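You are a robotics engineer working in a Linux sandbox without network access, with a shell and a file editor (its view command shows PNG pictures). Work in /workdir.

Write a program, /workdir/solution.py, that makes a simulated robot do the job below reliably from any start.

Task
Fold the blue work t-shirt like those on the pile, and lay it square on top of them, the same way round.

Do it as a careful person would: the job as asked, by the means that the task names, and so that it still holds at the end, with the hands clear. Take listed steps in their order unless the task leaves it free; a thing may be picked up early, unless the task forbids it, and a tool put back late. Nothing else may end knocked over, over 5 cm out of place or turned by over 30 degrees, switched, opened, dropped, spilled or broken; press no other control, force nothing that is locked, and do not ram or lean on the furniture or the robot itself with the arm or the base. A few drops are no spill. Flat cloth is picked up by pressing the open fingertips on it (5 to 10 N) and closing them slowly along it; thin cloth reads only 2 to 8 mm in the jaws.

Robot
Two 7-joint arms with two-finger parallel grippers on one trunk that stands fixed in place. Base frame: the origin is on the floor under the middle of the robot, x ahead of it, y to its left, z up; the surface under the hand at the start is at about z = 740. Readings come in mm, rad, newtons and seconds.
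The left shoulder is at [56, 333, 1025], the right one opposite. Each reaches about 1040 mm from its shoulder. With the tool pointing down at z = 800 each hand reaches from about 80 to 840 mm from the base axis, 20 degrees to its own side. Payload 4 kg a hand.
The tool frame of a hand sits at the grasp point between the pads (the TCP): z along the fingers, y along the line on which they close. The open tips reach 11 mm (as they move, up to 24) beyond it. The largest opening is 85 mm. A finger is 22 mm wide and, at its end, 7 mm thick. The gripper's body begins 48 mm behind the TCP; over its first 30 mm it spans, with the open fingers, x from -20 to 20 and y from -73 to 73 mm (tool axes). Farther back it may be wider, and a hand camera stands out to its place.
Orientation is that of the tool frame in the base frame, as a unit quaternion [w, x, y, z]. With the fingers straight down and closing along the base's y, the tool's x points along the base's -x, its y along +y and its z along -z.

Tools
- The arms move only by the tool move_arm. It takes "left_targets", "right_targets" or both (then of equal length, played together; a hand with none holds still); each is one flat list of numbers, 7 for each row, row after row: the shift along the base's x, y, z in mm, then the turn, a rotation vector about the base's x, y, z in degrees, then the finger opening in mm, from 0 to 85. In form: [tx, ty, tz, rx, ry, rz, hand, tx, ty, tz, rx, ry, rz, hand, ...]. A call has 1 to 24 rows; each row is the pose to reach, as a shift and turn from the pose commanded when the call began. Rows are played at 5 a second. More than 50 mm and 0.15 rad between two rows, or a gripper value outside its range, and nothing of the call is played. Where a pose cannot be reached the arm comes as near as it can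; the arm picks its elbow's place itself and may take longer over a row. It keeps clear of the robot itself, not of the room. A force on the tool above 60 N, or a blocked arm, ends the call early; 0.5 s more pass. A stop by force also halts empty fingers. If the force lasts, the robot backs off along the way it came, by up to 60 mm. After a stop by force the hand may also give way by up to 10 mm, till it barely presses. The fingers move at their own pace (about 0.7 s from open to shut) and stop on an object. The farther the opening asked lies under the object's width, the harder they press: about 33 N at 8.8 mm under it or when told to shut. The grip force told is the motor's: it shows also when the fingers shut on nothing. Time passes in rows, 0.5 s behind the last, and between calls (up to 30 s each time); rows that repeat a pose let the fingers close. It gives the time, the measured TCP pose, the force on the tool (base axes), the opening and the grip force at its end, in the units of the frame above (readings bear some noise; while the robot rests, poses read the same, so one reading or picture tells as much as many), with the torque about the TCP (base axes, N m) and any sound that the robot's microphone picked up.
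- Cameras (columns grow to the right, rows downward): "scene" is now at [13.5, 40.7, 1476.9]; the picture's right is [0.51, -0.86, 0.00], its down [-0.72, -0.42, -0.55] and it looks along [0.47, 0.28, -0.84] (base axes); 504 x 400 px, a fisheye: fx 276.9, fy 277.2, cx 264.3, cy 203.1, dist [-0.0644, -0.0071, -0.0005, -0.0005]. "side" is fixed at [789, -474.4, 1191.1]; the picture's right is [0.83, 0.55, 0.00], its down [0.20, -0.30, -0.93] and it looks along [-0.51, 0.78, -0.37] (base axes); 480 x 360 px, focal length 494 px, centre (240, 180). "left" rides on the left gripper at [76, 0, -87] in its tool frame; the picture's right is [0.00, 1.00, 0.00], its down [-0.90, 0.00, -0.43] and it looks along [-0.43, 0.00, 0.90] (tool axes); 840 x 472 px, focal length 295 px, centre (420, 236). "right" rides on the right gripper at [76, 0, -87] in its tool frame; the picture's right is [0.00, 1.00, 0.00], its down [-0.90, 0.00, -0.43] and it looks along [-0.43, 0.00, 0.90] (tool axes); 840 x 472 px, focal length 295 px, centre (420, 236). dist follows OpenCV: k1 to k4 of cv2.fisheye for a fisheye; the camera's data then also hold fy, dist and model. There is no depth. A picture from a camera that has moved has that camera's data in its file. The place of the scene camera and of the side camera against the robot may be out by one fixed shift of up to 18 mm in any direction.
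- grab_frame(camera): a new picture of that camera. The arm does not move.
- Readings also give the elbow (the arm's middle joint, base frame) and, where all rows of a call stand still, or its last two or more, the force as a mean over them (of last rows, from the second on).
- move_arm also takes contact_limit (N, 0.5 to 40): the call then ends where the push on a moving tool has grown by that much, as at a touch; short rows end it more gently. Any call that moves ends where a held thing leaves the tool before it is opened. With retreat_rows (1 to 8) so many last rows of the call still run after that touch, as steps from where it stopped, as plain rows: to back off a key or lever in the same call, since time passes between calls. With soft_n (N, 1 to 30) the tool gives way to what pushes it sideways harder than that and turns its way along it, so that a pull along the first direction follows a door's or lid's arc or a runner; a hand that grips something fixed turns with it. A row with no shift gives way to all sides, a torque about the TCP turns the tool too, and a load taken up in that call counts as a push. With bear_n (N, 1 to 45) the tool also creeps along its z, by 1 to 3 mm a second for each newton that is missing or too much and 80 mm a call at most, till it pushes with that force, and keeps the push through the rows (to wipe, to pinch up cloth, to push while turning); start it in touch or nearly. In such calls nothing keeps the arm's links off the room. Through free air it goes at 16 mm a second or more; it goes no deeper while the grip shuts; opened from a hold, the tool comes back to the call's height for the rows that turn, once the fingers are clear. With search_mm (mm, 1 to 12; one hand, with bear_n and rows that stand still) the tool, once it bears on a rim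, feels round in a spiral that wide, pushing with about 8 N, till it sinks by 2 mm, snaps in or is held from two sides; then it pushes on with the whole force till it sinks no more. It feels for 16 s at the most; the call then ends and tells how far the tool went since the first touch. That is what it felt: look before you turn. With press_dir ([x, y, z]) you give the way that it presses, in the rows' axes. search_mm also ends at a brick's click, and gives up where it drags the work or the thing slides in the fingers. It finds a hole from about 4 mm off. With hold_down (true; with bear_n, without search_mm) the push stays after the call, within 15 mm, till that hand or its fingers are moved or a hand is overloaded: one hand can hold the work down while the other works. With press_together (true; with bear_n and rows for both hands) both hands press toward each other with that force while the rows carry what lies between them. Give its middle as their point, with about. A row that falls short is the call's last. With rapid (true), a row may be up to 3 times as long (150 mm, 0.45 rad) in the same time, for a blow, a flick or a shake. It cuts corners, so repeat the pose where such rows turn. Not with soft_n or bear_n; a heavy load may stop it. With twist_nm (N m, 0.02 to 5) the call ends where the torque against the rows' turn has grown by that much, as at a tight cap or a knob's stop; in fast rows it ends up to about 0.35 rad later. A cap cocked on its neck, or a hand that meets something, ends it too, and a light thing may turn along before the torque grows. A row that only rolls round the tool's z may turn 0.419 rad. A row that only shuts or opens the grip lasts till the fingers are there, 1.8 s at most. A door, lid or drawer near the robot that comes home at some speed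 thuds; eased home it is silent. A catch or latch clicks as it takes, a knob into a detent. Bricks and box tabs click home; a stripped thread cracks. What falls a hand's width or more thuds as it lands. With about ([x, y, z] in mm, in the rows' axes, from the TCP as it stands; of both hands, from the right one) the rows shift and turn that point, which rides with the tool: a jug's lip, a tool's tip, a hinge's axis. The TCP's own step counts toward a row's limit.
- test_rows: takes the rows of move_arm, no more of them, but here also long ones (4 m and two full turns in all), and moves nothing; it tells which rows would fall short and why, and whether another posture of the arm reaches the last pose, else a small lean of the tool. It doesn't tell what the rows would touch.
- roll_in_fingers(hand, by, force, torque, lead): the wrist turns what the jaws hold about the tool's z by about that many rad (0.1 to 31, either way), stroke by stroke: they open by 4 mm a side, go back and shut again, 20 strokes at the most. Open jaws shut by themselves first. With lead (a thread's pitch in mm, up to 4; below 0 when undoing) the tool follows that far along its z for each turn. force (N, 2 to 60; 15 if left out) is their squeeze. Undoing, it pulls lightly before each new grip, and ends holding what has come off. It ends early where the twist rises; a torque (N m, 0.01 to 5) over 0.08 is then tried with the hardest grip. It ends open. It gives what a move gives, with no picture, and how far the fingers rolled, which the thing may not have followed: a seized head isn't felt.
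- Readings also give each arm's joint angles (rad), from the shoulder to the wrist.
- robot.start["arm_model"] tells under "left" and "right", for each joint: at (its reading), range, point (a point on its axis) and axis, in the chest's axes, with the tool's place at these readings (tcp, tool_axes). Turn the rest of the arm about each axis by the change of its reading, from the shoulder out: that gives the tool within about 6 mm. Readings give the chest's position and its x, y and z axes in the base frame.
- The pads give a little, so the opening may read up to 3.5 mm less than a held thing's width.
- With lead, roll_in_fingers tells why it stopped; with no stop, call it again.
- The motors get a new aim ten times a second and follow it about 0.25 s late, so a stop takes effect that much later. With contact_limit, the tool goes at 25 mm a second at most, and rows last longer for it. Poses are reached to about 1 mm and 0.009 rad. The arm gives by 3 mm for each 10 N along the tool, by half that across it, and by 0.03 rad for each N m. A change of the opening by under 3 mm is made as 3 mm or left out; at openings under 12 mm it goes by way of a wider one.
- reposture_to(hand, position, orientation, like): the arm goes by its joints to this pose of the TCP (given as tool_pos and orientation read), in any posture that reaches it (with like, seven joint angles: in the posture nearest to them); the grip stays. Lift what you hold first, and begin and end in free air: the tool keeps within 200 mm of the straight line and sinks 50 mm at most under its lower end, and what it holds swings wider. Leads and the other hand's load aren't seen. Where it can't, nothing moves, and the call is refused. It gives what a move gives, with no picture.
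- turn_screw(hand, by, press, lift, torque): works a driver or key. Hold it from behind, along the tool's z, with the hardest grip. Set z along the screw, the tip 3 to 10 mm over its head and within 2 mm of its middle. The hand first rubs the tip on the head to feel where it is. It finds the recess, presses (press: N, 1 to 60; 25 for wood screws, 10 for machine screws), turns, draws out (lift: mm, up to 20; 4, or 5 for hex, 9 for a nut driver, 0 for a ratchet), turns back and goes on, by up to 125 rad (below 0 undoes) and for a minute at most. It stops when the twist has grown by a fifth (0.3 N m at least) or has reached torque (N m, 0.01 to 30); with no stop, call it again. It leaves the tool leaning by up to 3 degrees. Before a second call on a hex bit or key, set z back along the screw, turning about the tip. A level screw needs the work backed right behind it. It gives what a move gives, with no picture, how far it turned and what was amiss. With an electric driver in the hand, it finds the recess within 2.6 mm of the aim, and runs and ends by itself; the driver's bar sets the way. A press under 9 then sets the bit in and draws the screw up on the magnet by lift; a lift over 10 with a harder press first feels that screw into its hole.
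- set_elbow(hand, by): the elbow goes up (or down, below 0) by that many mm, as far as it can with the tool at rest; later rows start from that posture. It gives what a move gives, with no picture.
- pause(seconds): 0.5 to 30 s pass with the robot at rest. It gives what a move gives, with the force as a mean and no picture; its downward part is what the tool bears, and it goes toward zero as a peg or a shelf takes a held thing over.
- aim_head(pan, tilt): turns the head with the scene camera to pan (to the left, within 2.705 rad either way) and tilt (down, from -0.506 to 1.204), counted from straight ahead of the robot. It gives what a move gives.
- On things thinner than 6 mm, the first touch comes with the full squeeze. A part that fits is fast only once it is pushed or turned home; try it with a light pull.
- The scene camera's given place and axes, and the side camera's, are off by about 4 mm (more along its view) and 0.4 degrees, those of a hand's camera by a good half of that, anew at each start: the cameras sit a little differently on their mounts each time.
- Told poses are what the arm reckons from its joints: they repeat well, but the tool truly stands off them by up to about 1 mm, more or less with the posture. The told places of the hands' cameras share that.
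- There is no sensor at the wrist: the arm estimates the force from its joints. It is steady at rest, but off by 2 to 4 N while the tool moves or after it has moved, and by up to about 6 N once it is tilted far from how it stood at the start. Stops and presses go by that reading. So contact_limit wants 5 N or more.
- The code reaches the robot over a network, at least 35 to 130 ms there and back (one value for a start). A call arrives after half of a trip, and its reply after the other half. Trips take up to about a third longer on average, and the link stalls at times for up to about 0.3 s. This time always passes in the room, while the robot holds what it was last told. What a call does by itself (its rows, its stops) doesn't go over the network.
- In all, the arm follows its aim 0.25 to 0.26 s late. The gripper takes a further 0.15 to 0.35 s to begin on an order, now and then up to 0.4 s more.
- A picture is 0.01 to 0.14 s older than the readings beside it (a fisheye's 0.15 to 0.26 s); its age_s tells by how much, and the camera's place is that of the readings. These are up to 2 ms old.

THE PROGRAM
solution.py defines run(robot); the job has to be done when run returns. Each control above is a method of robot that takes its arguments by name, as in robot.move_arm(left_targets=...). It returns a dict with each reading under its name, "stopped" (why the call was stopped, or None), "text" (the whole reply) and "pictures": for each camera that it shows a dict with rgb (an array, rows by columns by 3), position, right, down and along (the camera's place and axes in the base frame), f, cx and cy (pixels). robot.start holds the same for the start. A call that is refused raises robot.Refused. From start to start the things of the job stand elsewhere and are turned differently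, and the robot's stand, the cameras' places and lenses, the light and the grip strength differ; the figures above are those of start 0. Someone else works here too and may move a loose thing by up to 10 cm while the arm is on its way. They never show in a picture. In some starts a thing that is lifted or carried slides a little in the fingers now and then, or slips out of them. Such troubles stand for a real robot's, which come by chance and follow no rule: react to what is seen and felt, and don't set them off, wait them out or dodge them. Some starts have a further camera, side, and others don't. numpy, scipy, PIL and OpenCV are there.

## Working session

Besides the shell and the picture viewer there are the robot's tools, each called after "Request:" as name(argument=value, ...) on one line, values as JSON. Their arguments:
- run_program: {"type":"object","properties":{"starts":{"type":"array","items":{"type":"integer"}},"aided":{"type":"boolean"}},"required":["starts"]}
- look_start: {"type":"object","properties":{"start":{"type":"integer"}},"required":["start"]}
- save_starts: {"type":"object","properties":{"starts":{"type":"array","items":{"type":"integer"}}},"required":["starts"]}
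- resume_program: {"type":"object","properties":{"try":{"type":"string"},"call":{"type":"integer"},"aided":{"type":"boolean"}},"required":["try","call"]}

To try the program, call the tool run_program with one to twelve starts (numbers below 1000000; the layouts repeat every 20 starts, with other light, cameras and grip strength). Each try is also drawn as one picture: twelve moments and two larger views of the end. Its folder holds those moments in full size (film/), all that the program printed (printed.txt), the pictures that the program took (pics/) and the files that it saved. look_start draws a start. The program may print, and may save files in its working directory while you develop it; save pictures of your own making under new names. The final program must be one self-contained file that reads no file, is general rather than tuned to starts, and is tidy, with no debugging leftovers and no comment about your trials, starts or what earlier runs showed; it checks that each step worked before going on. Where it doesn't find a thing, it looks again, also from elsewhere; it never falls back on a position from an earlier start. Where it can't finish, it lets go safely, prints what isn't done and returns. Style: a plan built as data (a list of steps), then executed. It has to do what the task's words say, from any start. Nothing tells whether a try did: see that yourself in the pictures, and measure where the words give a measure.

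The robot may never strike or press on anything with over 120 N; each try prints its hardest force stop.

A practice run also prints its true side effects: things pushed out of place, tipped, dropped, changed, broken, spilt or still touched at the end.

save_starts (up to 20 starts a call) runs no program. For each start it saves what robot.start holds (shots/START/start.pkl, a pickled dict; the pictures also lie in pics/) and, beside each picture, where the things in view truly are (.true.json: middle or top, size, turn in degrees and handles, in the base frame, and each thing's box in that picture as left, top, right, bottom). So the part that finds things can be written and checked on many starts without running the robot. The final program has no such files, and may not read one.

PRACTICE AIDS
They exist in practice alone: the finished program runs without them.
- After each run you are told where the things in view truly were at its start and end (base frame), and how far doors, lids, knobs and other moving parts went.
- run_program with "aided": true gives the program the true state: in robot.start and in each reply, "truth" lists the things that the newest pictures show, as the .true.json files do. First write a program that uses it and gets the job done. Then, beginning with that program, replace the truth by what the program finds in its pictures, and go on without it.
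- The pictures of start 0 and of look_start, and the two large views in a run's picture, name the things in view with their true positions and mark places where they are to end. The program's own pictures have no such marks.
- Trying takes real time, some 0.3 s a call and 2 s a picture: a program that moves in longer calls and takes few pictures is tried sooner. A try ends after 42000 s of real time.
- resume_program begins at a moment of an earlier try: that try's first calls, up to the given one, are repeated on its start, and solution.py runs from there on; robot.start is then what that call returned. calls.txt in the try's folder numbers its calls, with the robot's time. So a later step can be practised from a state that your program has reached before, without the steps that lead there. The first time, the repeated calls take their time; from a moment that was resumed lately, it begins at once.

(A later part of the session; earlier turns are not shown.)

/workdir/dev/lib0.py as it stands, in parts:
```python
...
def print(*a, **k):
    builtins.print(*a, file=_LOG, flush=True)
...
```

```bash
cd /workdir && sed -n '/step: fold it in half/,/step: turn/p' runs/047_start187/log.txt | cut -c1-330; PAD=1 python3 dev/looks.py 047 8 250 194:4:28
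```

```text
step: fold it in half
106 [take_edges.set_down] real 3134 t 226.6  | l [283, -110, 858] lean 3 F [-0.3, 2.5, -0.7] w 58.0 g 0.1 | r [283, -302, 858] lean 4 F [-0.5, -1.0, 1.4] w 59.9 g 0.1
109 [take_edges.set_down] real 3177 t 229.2  | l [283, -110, 750] lean 16 F [-0.3, 3.1, 0.9] w 58.0 g 0.1 | r [283, -302, 751] lean 21 F [-1.4, -3.0, 1.2] w 56.9 g 0.3
110 [take_edges.set_down] real 3232 t 230.4  | l [283, -110, 746] lean 16 F [-0.8, 3.0, 4.8] w 58.3 g 0.9 | r [283, -302, 749] lean 21 F [-0.8, -2.8, 2.2] w 56.9 g 0.6
111 [fold_in_half.take_edges] real 3646 t 238.2  | l [283, -111, 749] lean 16 F [-0.7, 2.0, 6.8] w 3.2 g 4.1 | r [283, -302, 750] lean 21 F [-1.5, -2.0, 7.2] w 7.2 g 10.2
112 [fold_in_half.take_edges] real 3692 t 239.3  | l [283, -109, 754] lean 16 F [0.6, 1.3, -0.1] w 2.3 g 3.3 | r [283, -302, 756] lean 21 F [-0.6, -2.1, 1.3] w 6.8 g 10.6
113 [fold_in_half.take_edges] real 3760 t 240.8  | l [283, -109, 754] lean 16 F [0.7, 1.3, -0.3] w 58.0 g 0.1
114 [take_edges.set_down] real 3806 t 242.0  | l [283, -110, 803] lean 8 F [-0.2, 1.3, 1.1] w 58.0 g 0.1 left hand out of reach, approached as far as the arm can: row 2 (row 2: the arm would meet the other arm; short by 20.0 mm and 0.052 rad)
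trouble: an arm did not get through (58 mm short)
115 [run.let_go] real 3852 t 243.2  | l [283, -110, 803] lean 8 F [-0.2, 1.3, 1.2] w 40.0 g 0.1
116 [run.let_go] real 3882 t 243.9  | l [283, -110, 803] lean 8 F [-0.2, 1.3, 1.1] w 40.0 g 0.2 left hand out of reach, approached as far as the arm can: row 1 (row 1: the arm would meet the other arm; short by 29.0 mm and 0.087 rad)
117 [run.let_go] real 3910 t 245.1  | l [283, -110, 803] lean 8 F [-0.2, 1.4, 1.1] w 40.0 g 0.1 | r [283, -302, 756] lean 21 F [-1.0, -2.4, 1.0] w 40.0 g 0.1
118 [run.let_go] real 3923 t 245.8  | l [283, -110, 803] lean 8 F [0.0, 1.6, 1.2] w 40.0 g 0.0 | r [283, -302, 764] lean 20 F [-1.3, -2.1, 1.4] w 40.0 g 0.1 left hand out of reach, approached as far as the arm can: row 1 (row 1: the arm would meet the other arm; short by 4.0 mm and 0.122 rad)
step: fold it in half
119 [see_shirt.take_pictures] real 3933 t 251.7  | l [352, 354, 1016] lean 0 F [-0.1, 1.4, 2.3] w 40.0 g 0.0 | r [329, -290, 1080] lean 2 F [0.0, -0.2, -0.1] w 70.0 g 0.1
120 [see_shirt.take_pictures] real 3935 t 254.2  | l [389, 605, 1100] lean 0 F [-1.1, 1.3, -0.7] w 40.0 g 0.2 | r [355, -284, 1200] lean 6 F [0.3, -0.4, -0.4] w 85.1 g 0.0
122 [see_shirt.take_pictures] real 3937 t 255.4  | r [476, -283, 1237] lean 28 F [0.8, 0.1, 0.6] w 85.1 g 0.1
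     truth {'centre': [589, -216, 748], 'top_z': 780, 'own_corners': [[232, -227, 754], [249, -176, 763], [759, -155, 749], [744, -282, 770]], 'neck': [893, -230, 742]} 0.5 pic 123
124 [take_edges.set_down] real 3943 t 261.2  | l [283, -112, 862] lean 3 F [-2.4, 2.5, -0.4] w 57.6 g 0.0 | r [283, -302, 861] lean 4 F [0.7, -1.1, 0.3] w 59.6 g 0.0
127 [take_edges.set_down] real 3986 t 263.7  | l [284, -112, 753] lean 14 F [-0.1, 2.4, 0.5] w 57.6 g 0.0 | r [284, -303, 754] lean 19 F [-0.8, -2.0, 3.0] w 59.6 g 0.1
128 [take_edges.set_down] real 4020 t 264.9  | l [284, -113, 746] lean 14 F [-1.5, 1.9, 4.2] w 57.6 g 0.7 | r [284, -302, 751] lean 19 F [-0.9, -2.7, 2.5] w 59.6 g 0.0
129 [fold_in_half.take_edges] real 4192 t 269.2  | l [285, -113, 749] lean 14 F [-0.5, 2.5, 6.8] w 6.8 g 12.7 | r [283, -302, 750] lean 20 F [-1.0, -1.4, 5.9] w 5.9 g 16.3
130 [fold_in_half.carry] real 4254 t 270.6  | l [234, -109, 752] lean 6 F [-0.4, 1.4, 0.5] w 6.5 g 12.9 | r [231, -300, 754] lean 22 F [-0.2, 0.1, 1.3] w 5.6 g 15.4
131 [fold_in_half.fold_over] real 4400 t 276.0  | l [779, -124, 769] lean 27 F [-1.3, 1.0, 1.3] w 6.5 g 11.3 | r [775, -314, 771] lean 3 F [-0.8, -0.5, 2.3] w 5.6 g 15.4
132 [fold_over.release] real 4434 t 277.1  | l [778, -123, 768] lean 27 F [0.4, 1.0, 0.4] w 34.0 g 0.1 | r [775, -315, 770] lean 3 F [0.4, -0.6, 1.0] w 33.7 g 0.0
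133 [fold_over.release] real 4478 t 278.5  | l [800, -124, 887] lean 33 F [1.4, 1.7, -0.3] w 34.4 g 0.0 | r [796, -315, 890] lean 11 F [-0.2, -1.1, -0.3] w 33.7 g 0.0
134 [see_shirt.take_pictures] real 4482 t 284.5  | l [389, 606, 1096] lean 0 F [0.2, 1.2, 0.1] w 34.4 g 0.1 | r [355, -284, 1199] lean 6 F [0.7, 0.1, -0.7] w 85.1 g 0.0
136 [see_shirt.take_pictures] real 4484 t 285.7  | r [477, -283, 1236] lean 28 F [1.8, 0.1, 1.3] w 85.1 g 0.2
     truth {'centre': [682, -220, 754], 'top_z': 797, 'own_corners': [[784, -233, 797], [787, -196, 784], [714, -158, 749], [708, -288, 756]], 'neck': [845, -235, 742]} 0.2 pic 137
step: turn it round on the table
```

View /workdir/v/m.png

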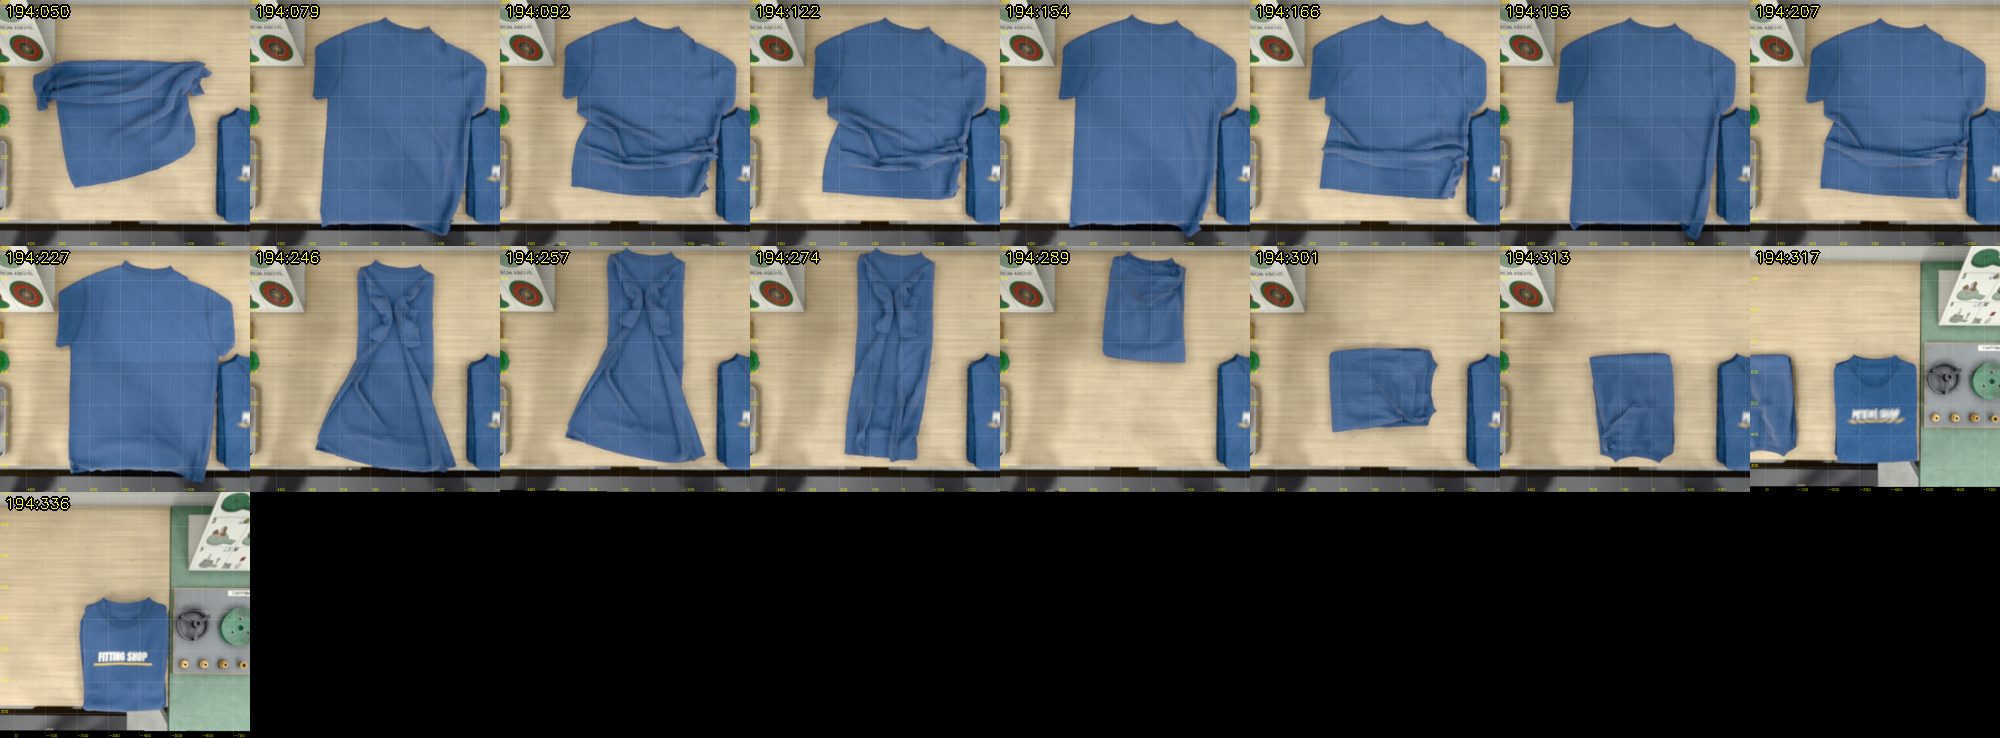

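```bash
cd /workdir && sed -n '/step: lay it out/,/step: fold in the sl/p' runs/047_start194/log.txt | grep -E "take_edges\]|carry|truth|trouble|slide\]" | cut -c1-230; cat dev/zoom.py; python3 dev/zoom.py 4 490 047_194:4,5,6,7,8,9,10,11
```

```text
46 [lay_out.take_edges] real 709 t 106.2  | l [342, 145, 744] lean 4 F [-1.0, -1.0, 6.3] w 2.4 g 36.2 | r [473, -225, 745] lean 4 F [-0.1, 2.3, 6.4] w 4.1 g 35.6
47 [lay_out.take_edges] real 739 t 108.0  | l [342, 145, 744] lean 4 F [-0.1, -1.0, 1.3] w 48.8 g 0.1
51 [lay_out.take_edges] real 990 t 119.2  | l [344, 139, 744] lean 4 F [-0.2, -0.4, 6.9] w 2.7 g 4.4
52 [lay_out.take_edges] real 1018 t 120.3  | l [344, 140, 750] lean 4 F [-0.4, -0.5, -0.4] w 2.7 g 4.1
53 [lay_out.carry] real 1172 t 126.7  | l [873, 102, 1419] lean 78 F [-2.4, -1.4, -0.3] w 2.7 g 4.1 | r [846, -284, 1411] lean 68 F [2.1, 2.3, -6.6] w 3.6 g 35.6
54 [lay_out.carry] real 1259 t 129.0  | l [874, 102, 1418] lean 78 F [-2.3, -1.3, 1.2] w 2.7 g 4.0 | r [848, -284, 1408] lean 68 F [1.7, 1.9, -6.1] w 3.6 g 35.5
56 [lay_out.carry] real 1427 t 134.6  | l [267, 144, 812] lean 0 F [-0.5, -0.8, 0.8] w 2.7 g 3.9 | r [241, -243, 803] lean 14 F [1.0, 0.0, -0.3] w 3.6 g 35.8
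57 [lay_out.carry] real 1470 t 135.7  | l [217, 148, 758] lean 9 F [-0.3, -0.9, 2.3] w 2.7 g 3.7 | r [191, -239, 751] lean 25 F [3.0, -0.1, 6.1] w 3.6 g 36.0
     truth {'centre': [517, -91, 745], 'top_z': 776, 'own_corners': [[200, -265, 752], [184, 152, 739], [724, 119, 741], [651, -305, 741]], 'neck': [822, -118, 742]} 0.9 pic 63
69 [draw_hem_up.slide] real 1745 t 153.7  | l [390, 91, 736] lean 0 F [-3.4, -1.7, 6.3] w 70.7 g 1.2 | r [381, -223, 737] lean 0 F [-2.5, 0.1, 5.2] w 70.7 g 2.0
70 [draw_hem_up.slide] real 1759 t 154.9  | l [391, 92, 825] lean 1 F [-0.1, 0.1, 0.7] w 70.4 g 0.1 | r [380, -223, 826] lean 0 F [0.8, 1.0, -0.9] w 70.4 g 0.1
     truth {'centre': [551, -93, 748], 'top_z': 786, 'own_corners': [[307, -280, 753], [310, 158, 745], [724, 119, 741], [651, -305, 741]], 'neck': [822, -118, 742]} 0.7 pic 74
80 [lay_out.take_edges] real 2023 t 172.6  | l [347, 139, 744] lean 4 F [0.9, -1.4, 7.2] w 2.0 g 35.8 | r [334, -257, 744] lean 4 F [0.3, 2.6, 6.9] w 3.6 g 35.8
81 [lay_out.take_edges] real 2095 t 174.4  | l [346, 139, 744] lean 4 F [0.4, -0.7, 1.0] w 48.5 g 0.0
85 [lay_out.take_edges] real 2262 t 181.0  | l [345, 135, 745] lean 4 F [0.4, -0.7, 4.0] w 0.0 g 25.8
86 [lay_out.take_edges] real 2293 t 182.4  | l [344, 135, 744] lean 4 F [-0.7, -1.6, 2.0] w 48.5 g 0.1
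90 [lay_out.take_edges] real 2510 t 188.9  | l [344, 127, 747] lean 4 F [0.1, -2.1, 1.1] w 0.0 g 29.0
91 [lay_out.take_edges] real 2577 t 190.3  | l [344, 127, 746] lean 4 F [0.4, -1.5, 1.4] w 47.6 g 0.0
trouble: the cloth did not come into the fingers
     truth {'centre': [548, -94, 747], 'top_z': 785, 'own_corners': [[312, -289, 753], [290, 155, 745], [724, 119, 741], [651, -305, 741]], 'neck': [822, -118, 742]} 0.7 pic 100
106 [lay_out.take_edges] real 3424 t 219.6  | l [328, 136, 744] lean 4 F [-0.6, 0.1, 6.5] w 2.4 g 12.1 | r [313, -267, 744] lean 4 F [0.0, -0.2, 9.4] w 6.8 g 5.5
107 [lay_out.take_edges] real 3483 t 220.8  | r [312, -268, 749] lean 4 F [-0.1, 1.4, -0.6] w 6.0 g 4.1
108 [lay_out.take_edges] real 3579 t 222.8  | l [328, 136, 744] lean 4 F [-0.5, -0.5, 2.0] w 47.9 g 0.0
112 [lay_out.take_edges] real 3824 t 229.7  | l [327, 131, 745] lean 4 F [-0.9, 0.0, 6.6] w 2.0 g 36.4
113 [lay_out.take_edges] real 3895 t 231.5  | l [327, 131, 745] lean 4 F [0.3, -0.1, 2.3] w 47.9 g 0.1
117 [lay_out.take_edges] real 4153 t 238.6  | l [327, 124, 746] lean 4 F [0.3, -1.5, 5.5] w 2.0 g 36.0
118 [lay_out.carry] real 4318 t 244.2  | l [873, 103, 1419] lean 77 F [-1.8, -1.9, 1.2] w 2.0 g 35.5 | r [847, -283, 1410] lean 69 F [1.0, 1.4, -5.8] w 6.0 g 3.7
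119 [lay_out.carry] real 4346 t 245.8  | l [873, 102, 1419] lean 77 F [-1.6, -0.9, 1.1] w 2.0 g 36.0 | r [847, -283, 1409] lean 69 F [0.6, 1.5, -5.3] w 6.0 g 3.4
121 [lay_out.carry] real 4462 t 251.3  | l [267, 144, 812] lean 0 F [0.9, -0.6, 1.7] w 2.0 g 35.4 | r [241, -242, 803] lean 14 F [0.6, 1.0, 0.0] w 4.4 g 35.5
122 [lay_out.carry] real 4497 t 252.5  | l [217, 147, 759] lean 9 F [0.4, -0.4, 1.1] w 2.0 g 36.1 | r [190, -239, 751] lean 25 F [1.7, 0.3, 4.8] w 4.4 g 35.9
     truth {'centre': [525, -87, 744], 'top_z': 773, 'own_corners': [[171, -260, 744], [181, 158, 739], [715, 126, 741], [661, -310, 741]], 'neck': [834, -107, 742]} 0.9 pic 128
134 [draw_hem_up.slide] real 4787 t 269.6  | l [382, 91, 736] lean 0 F [-3.0, -1.9, 5.6] w 70.7 g 1.1 | r [373, -220, 736] lean 0 F [-1.8, 1.6, 2.1] w 70.4 g 0.8
135 [draw_hem_up.slide] real 4815 t 270.8  | l [382, 92, 825] lean 0 F [0.7, -1.6, -0.9] w 70.4 g 0.0 | r [372, -220, 826] lean 0 F [0.9, 0.9, -1.0] w 70.4 g 0.0
     truth {'centre': [553, -88, 746], 'top_z': 782, 'own_corners': [[277, -264, 750], [302, 161, 742], [715, 126, 741], [661, -310, 741]], 'neck': [835, -107, 742]} 0.8 pic 139
145 [lay_out.take_edges] real 5146 t 291.0  | l [339, 142, 744] lean 4 F [-0.7, -1.2, 6.6] w 2.4 g 14.2 | r [311, -260, 745] lean 4 F [-0.4, -0.4, 7.0] w 4.1 g 35.4
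146 [lay_out.take_edges] real 5215 t 293.0  | l [339, 142, 745] lean 4 F [0.0, -1.0, 1.5] w 48.5 g 0.1
150 [lay_out.take_edges] real 5340 t 299.9  | l [338, 137, 745] lean 4 F [0.7, -0.1, 6.9] w 2.0 g 35.7
151 [lay_out.take_edges] real 5364 t 301.9  | l [338, 137, 745] lean 4 F [1.2, -0.1, 1.6] w 48.5 g 0.0
155 [lay_out.take_edges] real 5461 t 309.4  | l [338, 130, 745] lean 4 F [-1.3, 1.2, 6.0] w 2.0 g 35.3
156 [lay_out.carry] real 5529 t 315.0  | l [873, 102, 1418] lean 77 F [0.3, -1.4, -0.8] w 2.0 g 36.1 | r [847, -284, 1411] lean 68 F [-0.2, 1.8, -6.3] w 4.1 g 35.4
157 [lay_out.carry] real 5543 t 316.6  | l [873, 102, 1418] lean 77 F [0.0, -1.7, -0.7] w 2.0 g 36.4 | r [847, -283, 1410] lean 68 F [0.4, 1.6, -6.8] w 4.1 g 35.6
159 [lay_out.carry] real 5604 t 322.3  | l [268, 144, 811] lean 0 F [0.4, -0.6, 0.8] w 2.0 g 36.0 | r [241, -242, 803] lean 14 F [1.0, 0.5, 0.3] w 4.1 g 36.0
160 [lay_out.carry] real 5619 t 323.5  | l [217, 148, 757] lean 9 F [1.0, -0.6, 1.6] w 2.0 g 35.6 | r [191, -239, 751] lean 25 F [1.9, -0.3, 2.2] w 4.1 g 36.0
     truth {'centre': [517, -83, 744], 'top_z': 768, 'own_corners': [[149, -247, 752], [172, 149, 736], [702, 132, 741], [660, -307, 741]], 'neck': [824, -101, 742]} 0.9 pic 166
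172 [draw_hem_up.slide] real 5781 t 342.1  | l [394, 92, 736] lean 0 F [-2.6, -1.6, 5.0] w 71.2 g 1.7 | r [383, -223, 738] lean 0 F [-3.0, 0.8, 4.7] w 70.0 g 1.3
173 [draw_hem_up.slide] real 5792 t 343.3  | l [395, 92, 825] lean 0 F [1.6, -1.0, -0.4] w 70.7 g 0.1 | r [382, -223, 827] lean 0 F [1.3, 1.2, -2.0] w 69.5 g 0.1
     truth {'centre': [549, -85, 747], 'top_z': 783, 'own_corners': [[277, -280, 754], [301, 158, 743], [702, 133, 741], [660, -307, 741]], 'neck': [824, -101, 742]} 0.7 pic 177
183 [lay_out.take_edges] real 5912 t 366.3  | l [340, 143, 744] lean 4 F [0.3, -1.0, 6.7] w 2.7 g 9.4 | r [309, -265, 744] lean 4 F [-0.2, 0.7, 7.1] w 4.4 g 22.2
184 [lay_out.take_edges] real 5926 t 367.5  | l [339, 143, 749] lean 4 F [-0.1, -1.1, 0.5] w 2.7 g 8.8
185 [lay_out.carry] real 5995 t 373.7  | l [873, 103, 1418] lean 77 F [-1.1, -1.4, -0.9] w 2.7 g 8.6 | r [846, -285, 1409] lean 68 F [0.5, 1.1, -6.2] w 4.4 g 21.5
186 [lay_out.carry] real 6018 t 376.0  | l [874, 103, 1418] lean 77 F [-0.8, -1.5, -0.9] w 2.7 g 8.9 | r [846, -284, 1410] lean 68 F [1.2, 0.4, -6.6] w 4.4 g 21.7
188 [lay_out.carry] real 6079 t 381.6  | l [268, 144, 811] lean 0 F [0.1, -1.0, 1.1] w 2.4 g 8.8 | r [240, -243, 803] lean 14 F [0.3, 1.0, 0.7] w 4.4 g 21.6
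189 [lay_out.carry] real 6093 t 382.7  | l [218, 148, 758] lean 9 F [0.2, 1.2, 2.6] w 2.4 g 8.6 | r [190, -239, 752] lean 25 F [2.4, -1.7, 7.7] w 4.4 g 21.6
     truth {'centre': [529, -75, 744], 'top_z': 769, 'own_corners': [[155, -264, 754], [184, 149, 762], [716, 134, 741], [671, -304, 741]], 'neck': [839, -85, 742]} 0.9 pic 195
# usage: zoom.py cols width RUN_k:i[,i..] ... : looks around the shirt
exec(open('/workdir/dev/collar3.py').read().split("if __name__=='__main__':\n  ims")[0])
n,w=int(sys.argv[1]),int(sys.argv[2]); ims=[];lab=[]
for a in sys.argv[3:]:
    a,ii=a.split(':'); r,k=a.split('_'); k=int(k); dx,dy=OFF[k%20]; L=looks(r,k)
    for i in map(int,ii.split(',')):
        v,s=shirt_of(L[i][1],dx,dy); y=round((s.centre[1]-dy)/10)*10; H=int(os.environ.get('H',220))
        c=Canvas(v.rgb,260+dx,1010+dx,y-H+dy,y+H+dy,0.8,0.7)
        ims.append(geo.grid(c.im[:,:,::-1],260,1010,y-H,y+H,0.8)); lab.append(f'{k}:{L[i][0]}')
mont(ims,'/workdir/v/m.png',n,w,lab)
```

View /workdir/v/m.png

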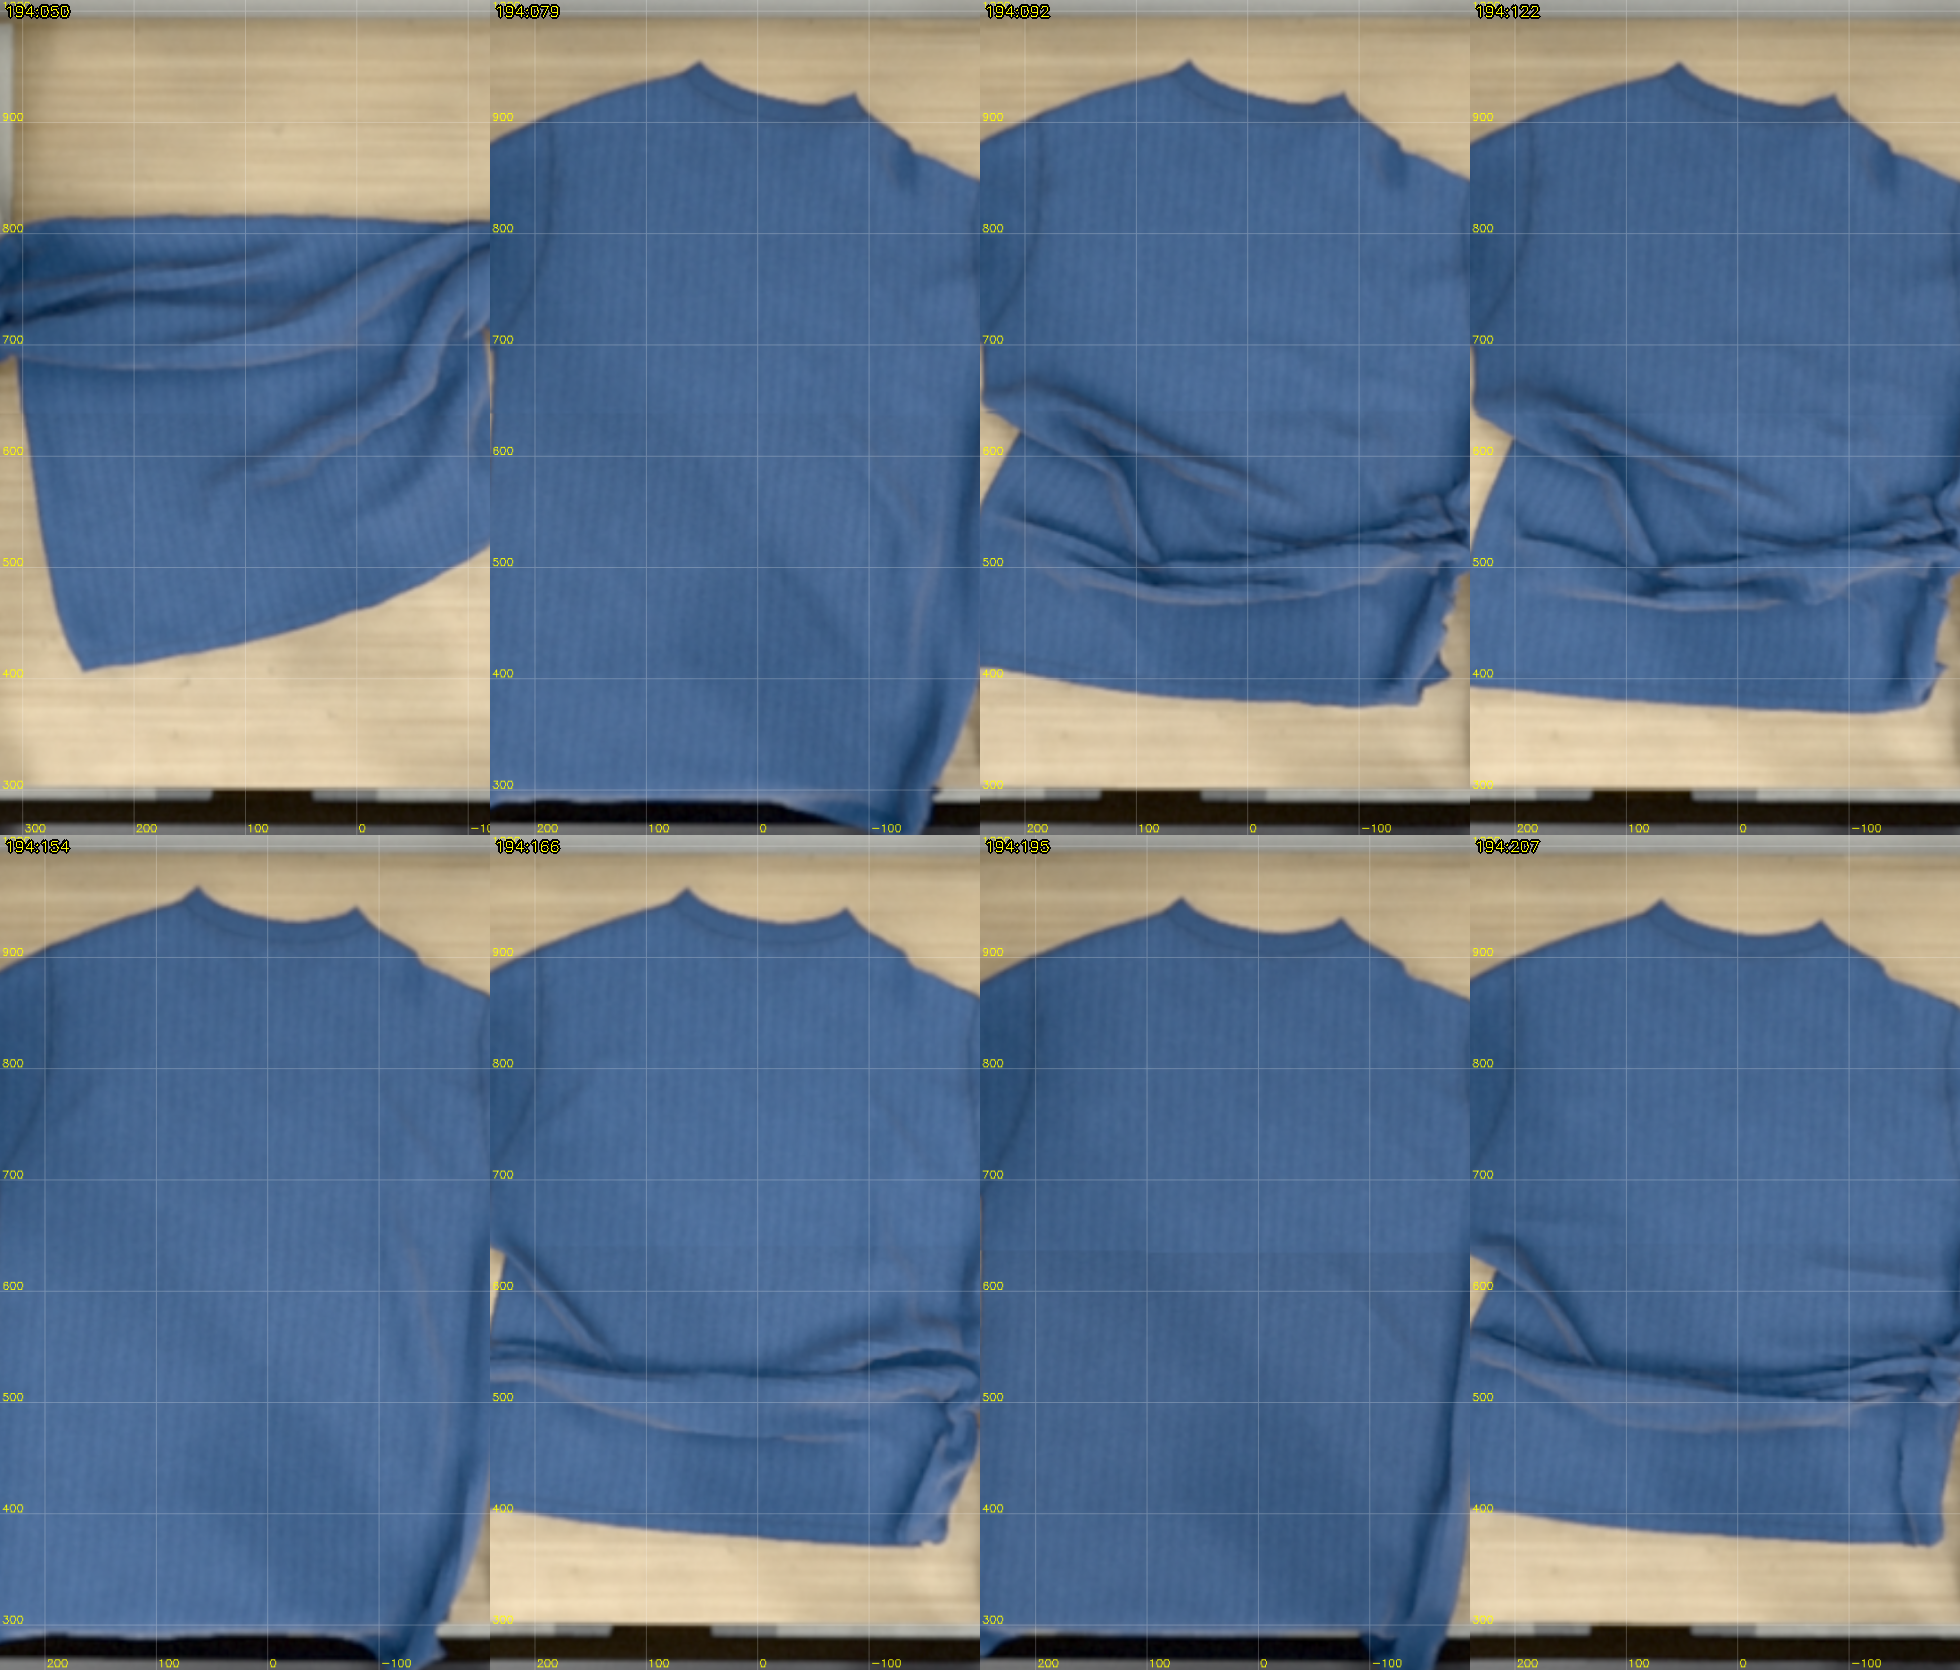

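```bash
cd /workdir && cat > dev/gs.py <<'E'
import glob,re,sys
for key in sys.argv[2:]:
  print('==',key)
  for f in sorted(glob.glob('/workdir/runs/0*/log.txt')):
    if f.split('/')[-2][:3]<sys.argv[1]: continue
    out=[]
    for l in open(f):
        if re.search(r'\[(%s)\.take_edges\]'%key,l):
            out.append('+'.join(f'{h}{w}({float(g):.0f})' for h,w,g in re.findall(r'\| ([lr]) .*? w ([\d.]+) g ([\d.]+)',l)))
        elif re.search(r'\[(%s)\.carry\]'%key,l) and out and out[-1][0]!='>':
            out.append('>'+'/'.join(w for h,w,g in re.findall(r'\| ([lr]) .*? w ([\d.]+) g ([\d.]+)',l))+' ||')
    if out: print(f.split('/')[-2],' '.join(out))
E
python3 dev/gs.py 041 'lay_out|lay_face_down' fold_in_half
```

```text
== lay_out|lay_face_down
041_start0 l4.3(10)+r3.2(33) l4.1(9) >3.6/3.2 ||
041_start10 l8.4(3)+r4.4(18) l3.3(20) >2.9/4.0 ||
041_start19 l8.7(3)+r3.3(7) l3.6(19)+r2.7(6) >3.3/2.7 ||
041_start2 l4.2(26)+r4.2(8) r4.2(8) >3.4/4.2 ||
041_start4 l2.3(32)+r3.6(14) l48.4(0) l3.6(4) l2.3(34) l48.0(0) l4.4(7) l4.0(5) >3.6/3.2 ||
041_start5 l3.2(35)+r2.9(35) >3.2/2.9 ||
042_start161 l3.5(25)+r3.2(25) >3.2/3.2 ||
042_start163 l3.6(12)+r2.4(36) r48.0(0) r2.0(37) r48.0(0) r2.0(37) >3.2/1.6 ||
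042_start166 l3.9(16)+r8.6(3) r5.1(24) >3.5/5.1 ||
042_start169 l3.6(13)+r4.0(20) >3.6/4.0 ||
042_start171 l3.2(13)+r4.0(19) >3.2/4.0 ||
042_start178 l2.8(15)+r3.5(10) r3.5(10) >2.8/3.5 ||
043_start11 l2.8(28)+r6.5(17) >2.8/5.9 || l4.0(12)+r3.1(37) l4.0(11) >4.0/3.1 ||
043_start18 l3.2(18)+r3.6(27) >2.9/3.6 || l2.9(18)+r2.5(28) r47.9(0) r2.5(8) r2.5(8) >2.9/2.2 ||
043_start3 l4.1(27)+r3.2(16) >4.1/3.2 || l2.3(23)+r3.2(11) r2.9(10) l48.4(0) l4.3(9) l4.3(9) >4.3/2.9 ||
043_start6 l3.1(33)+r3.1(35) >2.8/3.1 || l3.1(42)+r3.6(16) >3.1/3.6 ||
043_start8 l16.0(2)+r8.8(1) l3.5(28)+r3.2(35) >3.2/3.2 || l8.5(4)+r3.2(35) l3.5(24) >3.5/3.2 ||
043_start9 l3.6(23)+r4.8(15) >3.6/4.0 || l3.6(23)+r4.0(23) >3.2/4.0 ||
045_start164 l2.8(42)+r2.8(13) >2.8/2.8 ||
045_start167 l3.3(20)+r3.9(8) r3.9(7) >3.3/3.6 ||
045_start173 l3.5(35)+r3.5(12) >3.5/3.5 ||
045_start174 l2.8(8)+r3.6(32) l2.8(7) >2.8/3.6 || l2.8(13)+r3.2(14) >2.4/2.8 ||
045_start175 l3.6(11)+r3.2(26) l3.6(11) >3.6/2.9 || l4.0(27)+r3.2(16) >3.2/3.2 ||
045_start179 l3.2(43)+r3.5(44) >2.7/3.5 || l5.9(6)+r2.7(44) l3.2(45) >2.7/2.7 ||
047_start180 l2.3(26)+r2.9(24) l48.4(0) l2.3(24) l48.0(0) l2.3(25) >2.3/2.9 ||
047_start182 l3.2(18)+r3.2(24) >3.2/2.8 ||
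047_start187 l4.3(6)+r3.6(22) l4.0(6) >4.0/3.6 ||
047_start191 l3.6(8)+r3.1(31) l3.1(6) >3.1/3.1 ||
047_start194 l2.4(36)+r4.1(36) l48.8(0) l2.7(4) l2.7(4) >2.7/3.6 || l2.0(36)+r3.6(36) l48.5(0) l0.0(26) l48.5(0) l0.0(29) l47.6(0) l2.4(12)+r6.8(6) r6.0(4) l47.9(0) l2.0(36) l47.9(0) l2.0(36) >2.0/6.0 || l2.4(14)+r4.1(35) l48.5(0) l2.0(36) l48.5(0) l2.0(35) >2.0/4.1 || l2.7(9)+r4.4(22) l2.7(9) >2.7/4.4 ||
047_start195 l3.6(6)+r5.6(5) l3.6(6)+r5.3(5) >3.6/3.9 || l3.1(24)+r8.4(2) r3.1(17) >2.5/3.1 ||
== fold_in_half
041_start0 l6.4(17)+r6.0(13) >5.2/4.3 ||
041_start10 l6.8(18)+r7.7(21) >6.4/6.8 ||
041_start19 l6.3(18)+r2.4(13) >5.1/2.4 ||
041_start2 l4.9(26)+r7.6(15) >4.9/6.5 ||
041_start4 l6.0(20)+r3.6(34) >5.6/3.2 ||
041_start5 l8.4(3)+r6.5(16) l3.6(27) >3.6/4.8 ||
042_start161 l6.8(13)+r5.1(24) >6.5/4.9 ||
042_start163 l4.0(37)+r2.8(28) >4.0/2.8 ||
042_start166 l6.6(21)+r4.7(26) >6.2/4.3 ||
042_start169 l5.9(12)+r7.2(12) l4.3(20)+r6.5(9) >4.3/5.9 ||
042_start171 l2.4(11)+r4.0(31) l2.4(12) >2.4/4.0 ||
042_start178 l4.0(33)+r3.5(5) r3.2(5) >3.5/3.2 ||
045_start164 l6.0(25)+r6.4(23) >6.0/6.0 ||
045_start173 l5.1(35)+r4.0(10) r4.0(11) >4.8/4.0 ||
045_start174 l4.0(11)+r3.6(32) l3.6(10) >3.6/3.2 ||
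045_start175 l7.9(14)+r4.3(6) r4.0(5) >6.5/4.0 ||
045_start179 l8.9(5)+r5.7(34) l3.2(27) >3.2/5.1 ||
047_start180 l3.6(24)+r5.6(15) >3.2/5.2 ||
047_start182 l4.4(7)+r8.4(22) l4.4(8) >4.0/8.0 ||
047_start187 l3.2(4)+r7.2(10) l2.3(3)+r6.8(11) l58.0(0) l6.8(13)+r5.9(16) >6.5/5.6 ||
047_start191 l5.2(6)+r3.6(31) l2.9(31) >2.9/3.1 ||
047_start194 l6.8(18)+r4.1(36) >6.8/3.6 ||
047_start195 l6.4(7)+r6.4(11) l6.4(7)+r6.4(10) >5.9/5.9 ||
```

```bash
cd /workdir && for f in runs/04[2-7]_start1*/log.txt; do echo $f $(grep truth $f | tail -1 | cut -c1-200); done; ls runs/047_start182/film; python3 - <<'E'
import cv2,glob,numpy as np
ims=[]
for k in (180,182,194,195,187,191):
    fs=sorted(glob.glob(f'/workdir/runs/047_start{k}/film/*'))
    print(k,[ (f.split('/')[-1],cv2.imread(f).shape) for f in fs[-3:]])
E
```

```text
runs/042_start161/log.txt truth {'centre': [452, -740, 794], 'top_z': 818, 'own_corners': [[589, -665, 793], [597, -816, 784], [533, -831, 790], [520, -667, 802]], 'neck': [633, -727, 782]} 0.3 pic 183
runs/042_start163/log.txt truth {'centre': [463, -451, 793], 'top_z': 820, 'own_corners': [[571, -370, 785], [591, -580, 796], [557, -508, 783], [546, -382, 798]], 'neck': [660, -434, 781]} 0.3 pic 168
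runs/042_start166/log.txt truth {'centre': [410, -802, 792], 'top_z': 814, 'own_corners': [[557, -735, 789], [555, -879, 790], [503, -861, 788], [474, -715, 793]], 'neck': [592, -791, 781]} 0.3 pic 185
runs/042_start169/log.txt truth {'centre': [358, -450, 794], 'top_z': 820, 'own_corners': [[474, -378, 784], [472, -527, 781], [450, -490, 789], [441, -386, 800]], 'neck': [553, -420, 781]} 0.3 pic 149
runs/042_start171/log.txt truth {'centre': [468, -352, 795], 'top_z': 826, 'own_corners': [[596, -281, 781], [575, -446, 802], [587, -358, 802], [502, -255, 795]], 'neck': [628, -292, 785]} 0.3 pic 162
runs/042_start178/log.txt truth {'centre': [345, -762, 795], 'top_z': 822, 'own_corners': [[448, -665, 781], [437, -868, 786], [423, -842, 794], [422, -715, 793]], 'neck': [545, -759, 782]} 0.3 pic 182
runs/043_start11/log.txt truth {'centre': [513, 133, 736], 'top_z': 801, 'own_corners': [[274, -97, 626], [281, 368, 641], [658, 184, 758], [684, 102, 751]], 'neck': [797, 130, 742]} 0.4 pic 88
runs/043_start18/log.txt truth {'centre': [557, -360, 751], 'top_z': 784, 'own_corners': [[216, -565, 742], [244, -153, 767], [728, -334, 753], [726, -411, 760]], 'neck': [846, -380, 742]} 0.5 pic 81
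runs/045_start164/log.txt truth {'centre': [357, -451, 794], 'top_z': 821, 'own_corners': [[475, -425, 788], [497, -487, 784], [407, -510, 804], [423, -394, 792]], 'neck': [545, -440, 781]} 0.3 pic 160
runs/045_start167/log.txt truth {'centre': [592, -192, 748], 'top_z': 784, 'own_corners': [[230, -244, 764], [241, -147, 759], [775, -97, 782], [769, -251, 760]], 'neck': [893, -205, 742]} 0.5 pic 125
runs/045_start173/log.txt truth {'centre': [450, -346, 792], 'top_z': 817, 'own_corners': [[576, -294, 791], [594, -389, 785], [540, -434, 795], [516, -298, 791]], 'neck': [633, -318, 781]} 0.3 pic 160
runs/045_start174/log.txt truth {'centre': [358, -446, 794], 'top_z': 826, 'own_corners': [[438, -355, 781], [463, -501, 791], [453, -493, 796], [414, -320, 799]], 'neck': [551, -449, 783]} 0.3 pic 192
runs/045_start175/log.txt truth {'centre': [529, -883, 795], 'top_z': 823, 'own_corners': [[677, -807, 793], [652, -966, 784], [617, -994, 796], [605, -790, 797]], 'neck': [714, -877, 781]} 0.3 pic 222
runs/045_start179/log.txt truth {'centre': [342, -788, 794], 'top_z': 821, 'own_corners': [[468, -713, 783], [481, -838, 788], [425, -856, 808], [410, -723, 801]], 'neck': [523, -771, 782]} 0.3 pic 215
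runs/047_start180/log.txt truth {'centre': [477, -350, 793], 'top_z': 817, 'own_corners': [[615, -288, 788], [605, -446, 797], [569, -421, 798], [541, -304, 787]], 'neck': [654, -341, 781]} 0.3 pic 171
runs/047_start182/log.txt truth {'centre': [419, -503, 794], 'top_z': 818, 'own_corners': [[576, -482, 789], [531, -577, 800], [494, -576, 792], [482, -431, 795]], 'neck': [597, -498, 781]} 0.3 pic 162
runs/047_start187/log.txt truth {'centre': [423, -701, 793], 'top_z': 816, 'own_corners': [[597, -654, 781], [575, -794, 788], [464, -785, 796], [482, -630, 788]], 'neck': [593, -696, 781]} 0.3 pic 204
runs/047_start191/log.txt truth {'centre': [465, -365, 791], 'top_z': 821, 'own_corners': [[620, -296, 781], [621, -499, 763], [556, -470, 792], [526, -310, 790]], 'neck': [636, -358, 781]} 0.3 pic 161
runs/047_start194/log.txt truth {'centre': [367, -450, 793], 'top_z': 817, 'own_corners': [[510, -386, 781], [498, -573, 799], [450, -494, 784], [437, -390, 795]], 'neck': [551, -455, 781]} 0.3 pic 296
runs/047_start195/log.txt truth {'centre': [525, -886, 792], 'top_z': 815, 'own_corners': [[698, -785, 791], [677, -988, 783], [615, -992, 797], [603, -788, 790]], 'neck': [692, -891, 781]} 0.3 pic 223
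00_0s.png
01_23s.png
02_49s.png
03_74s.png
04_90s.png
05_110s.png
06_124s.png
07_161s.png
08_193s.png
09_229s.png
10_285s.png
11_333s.png
180 [('09_237s.png', (400, 640, 3)), ('10_300s.png', (400, 640, 3)), ('11_341s.png', (400, 640, 3))]
182 [('09_229s.png', (400, 640, 3)), ('10_285s.png', (400, 640, 3)), ('11_333s.png', (400, 640, 3))]
194 [('09_420s.png', (400, 640, 3)), ('10_519s.png', (400, 640, 3)), ('11_595s.png', (400, 640, 3))]
195 [('09_328s.png', (400, 640, 3)), ('10_413s.png', (400, 640, 3)), ('11_484s.png', (400, 640, 3))]
187 [('09_300s.png', (400, 640, 3)), ('10_360s.png', (400, 640, 3)), ('11_412s.png', (400, 640, 3))]
191 [('09_256s.png', (400, 640, 3)), ('10_305s.png', (400, 640, 3)), ('11_340s.png', (400, 640, 3))]
```

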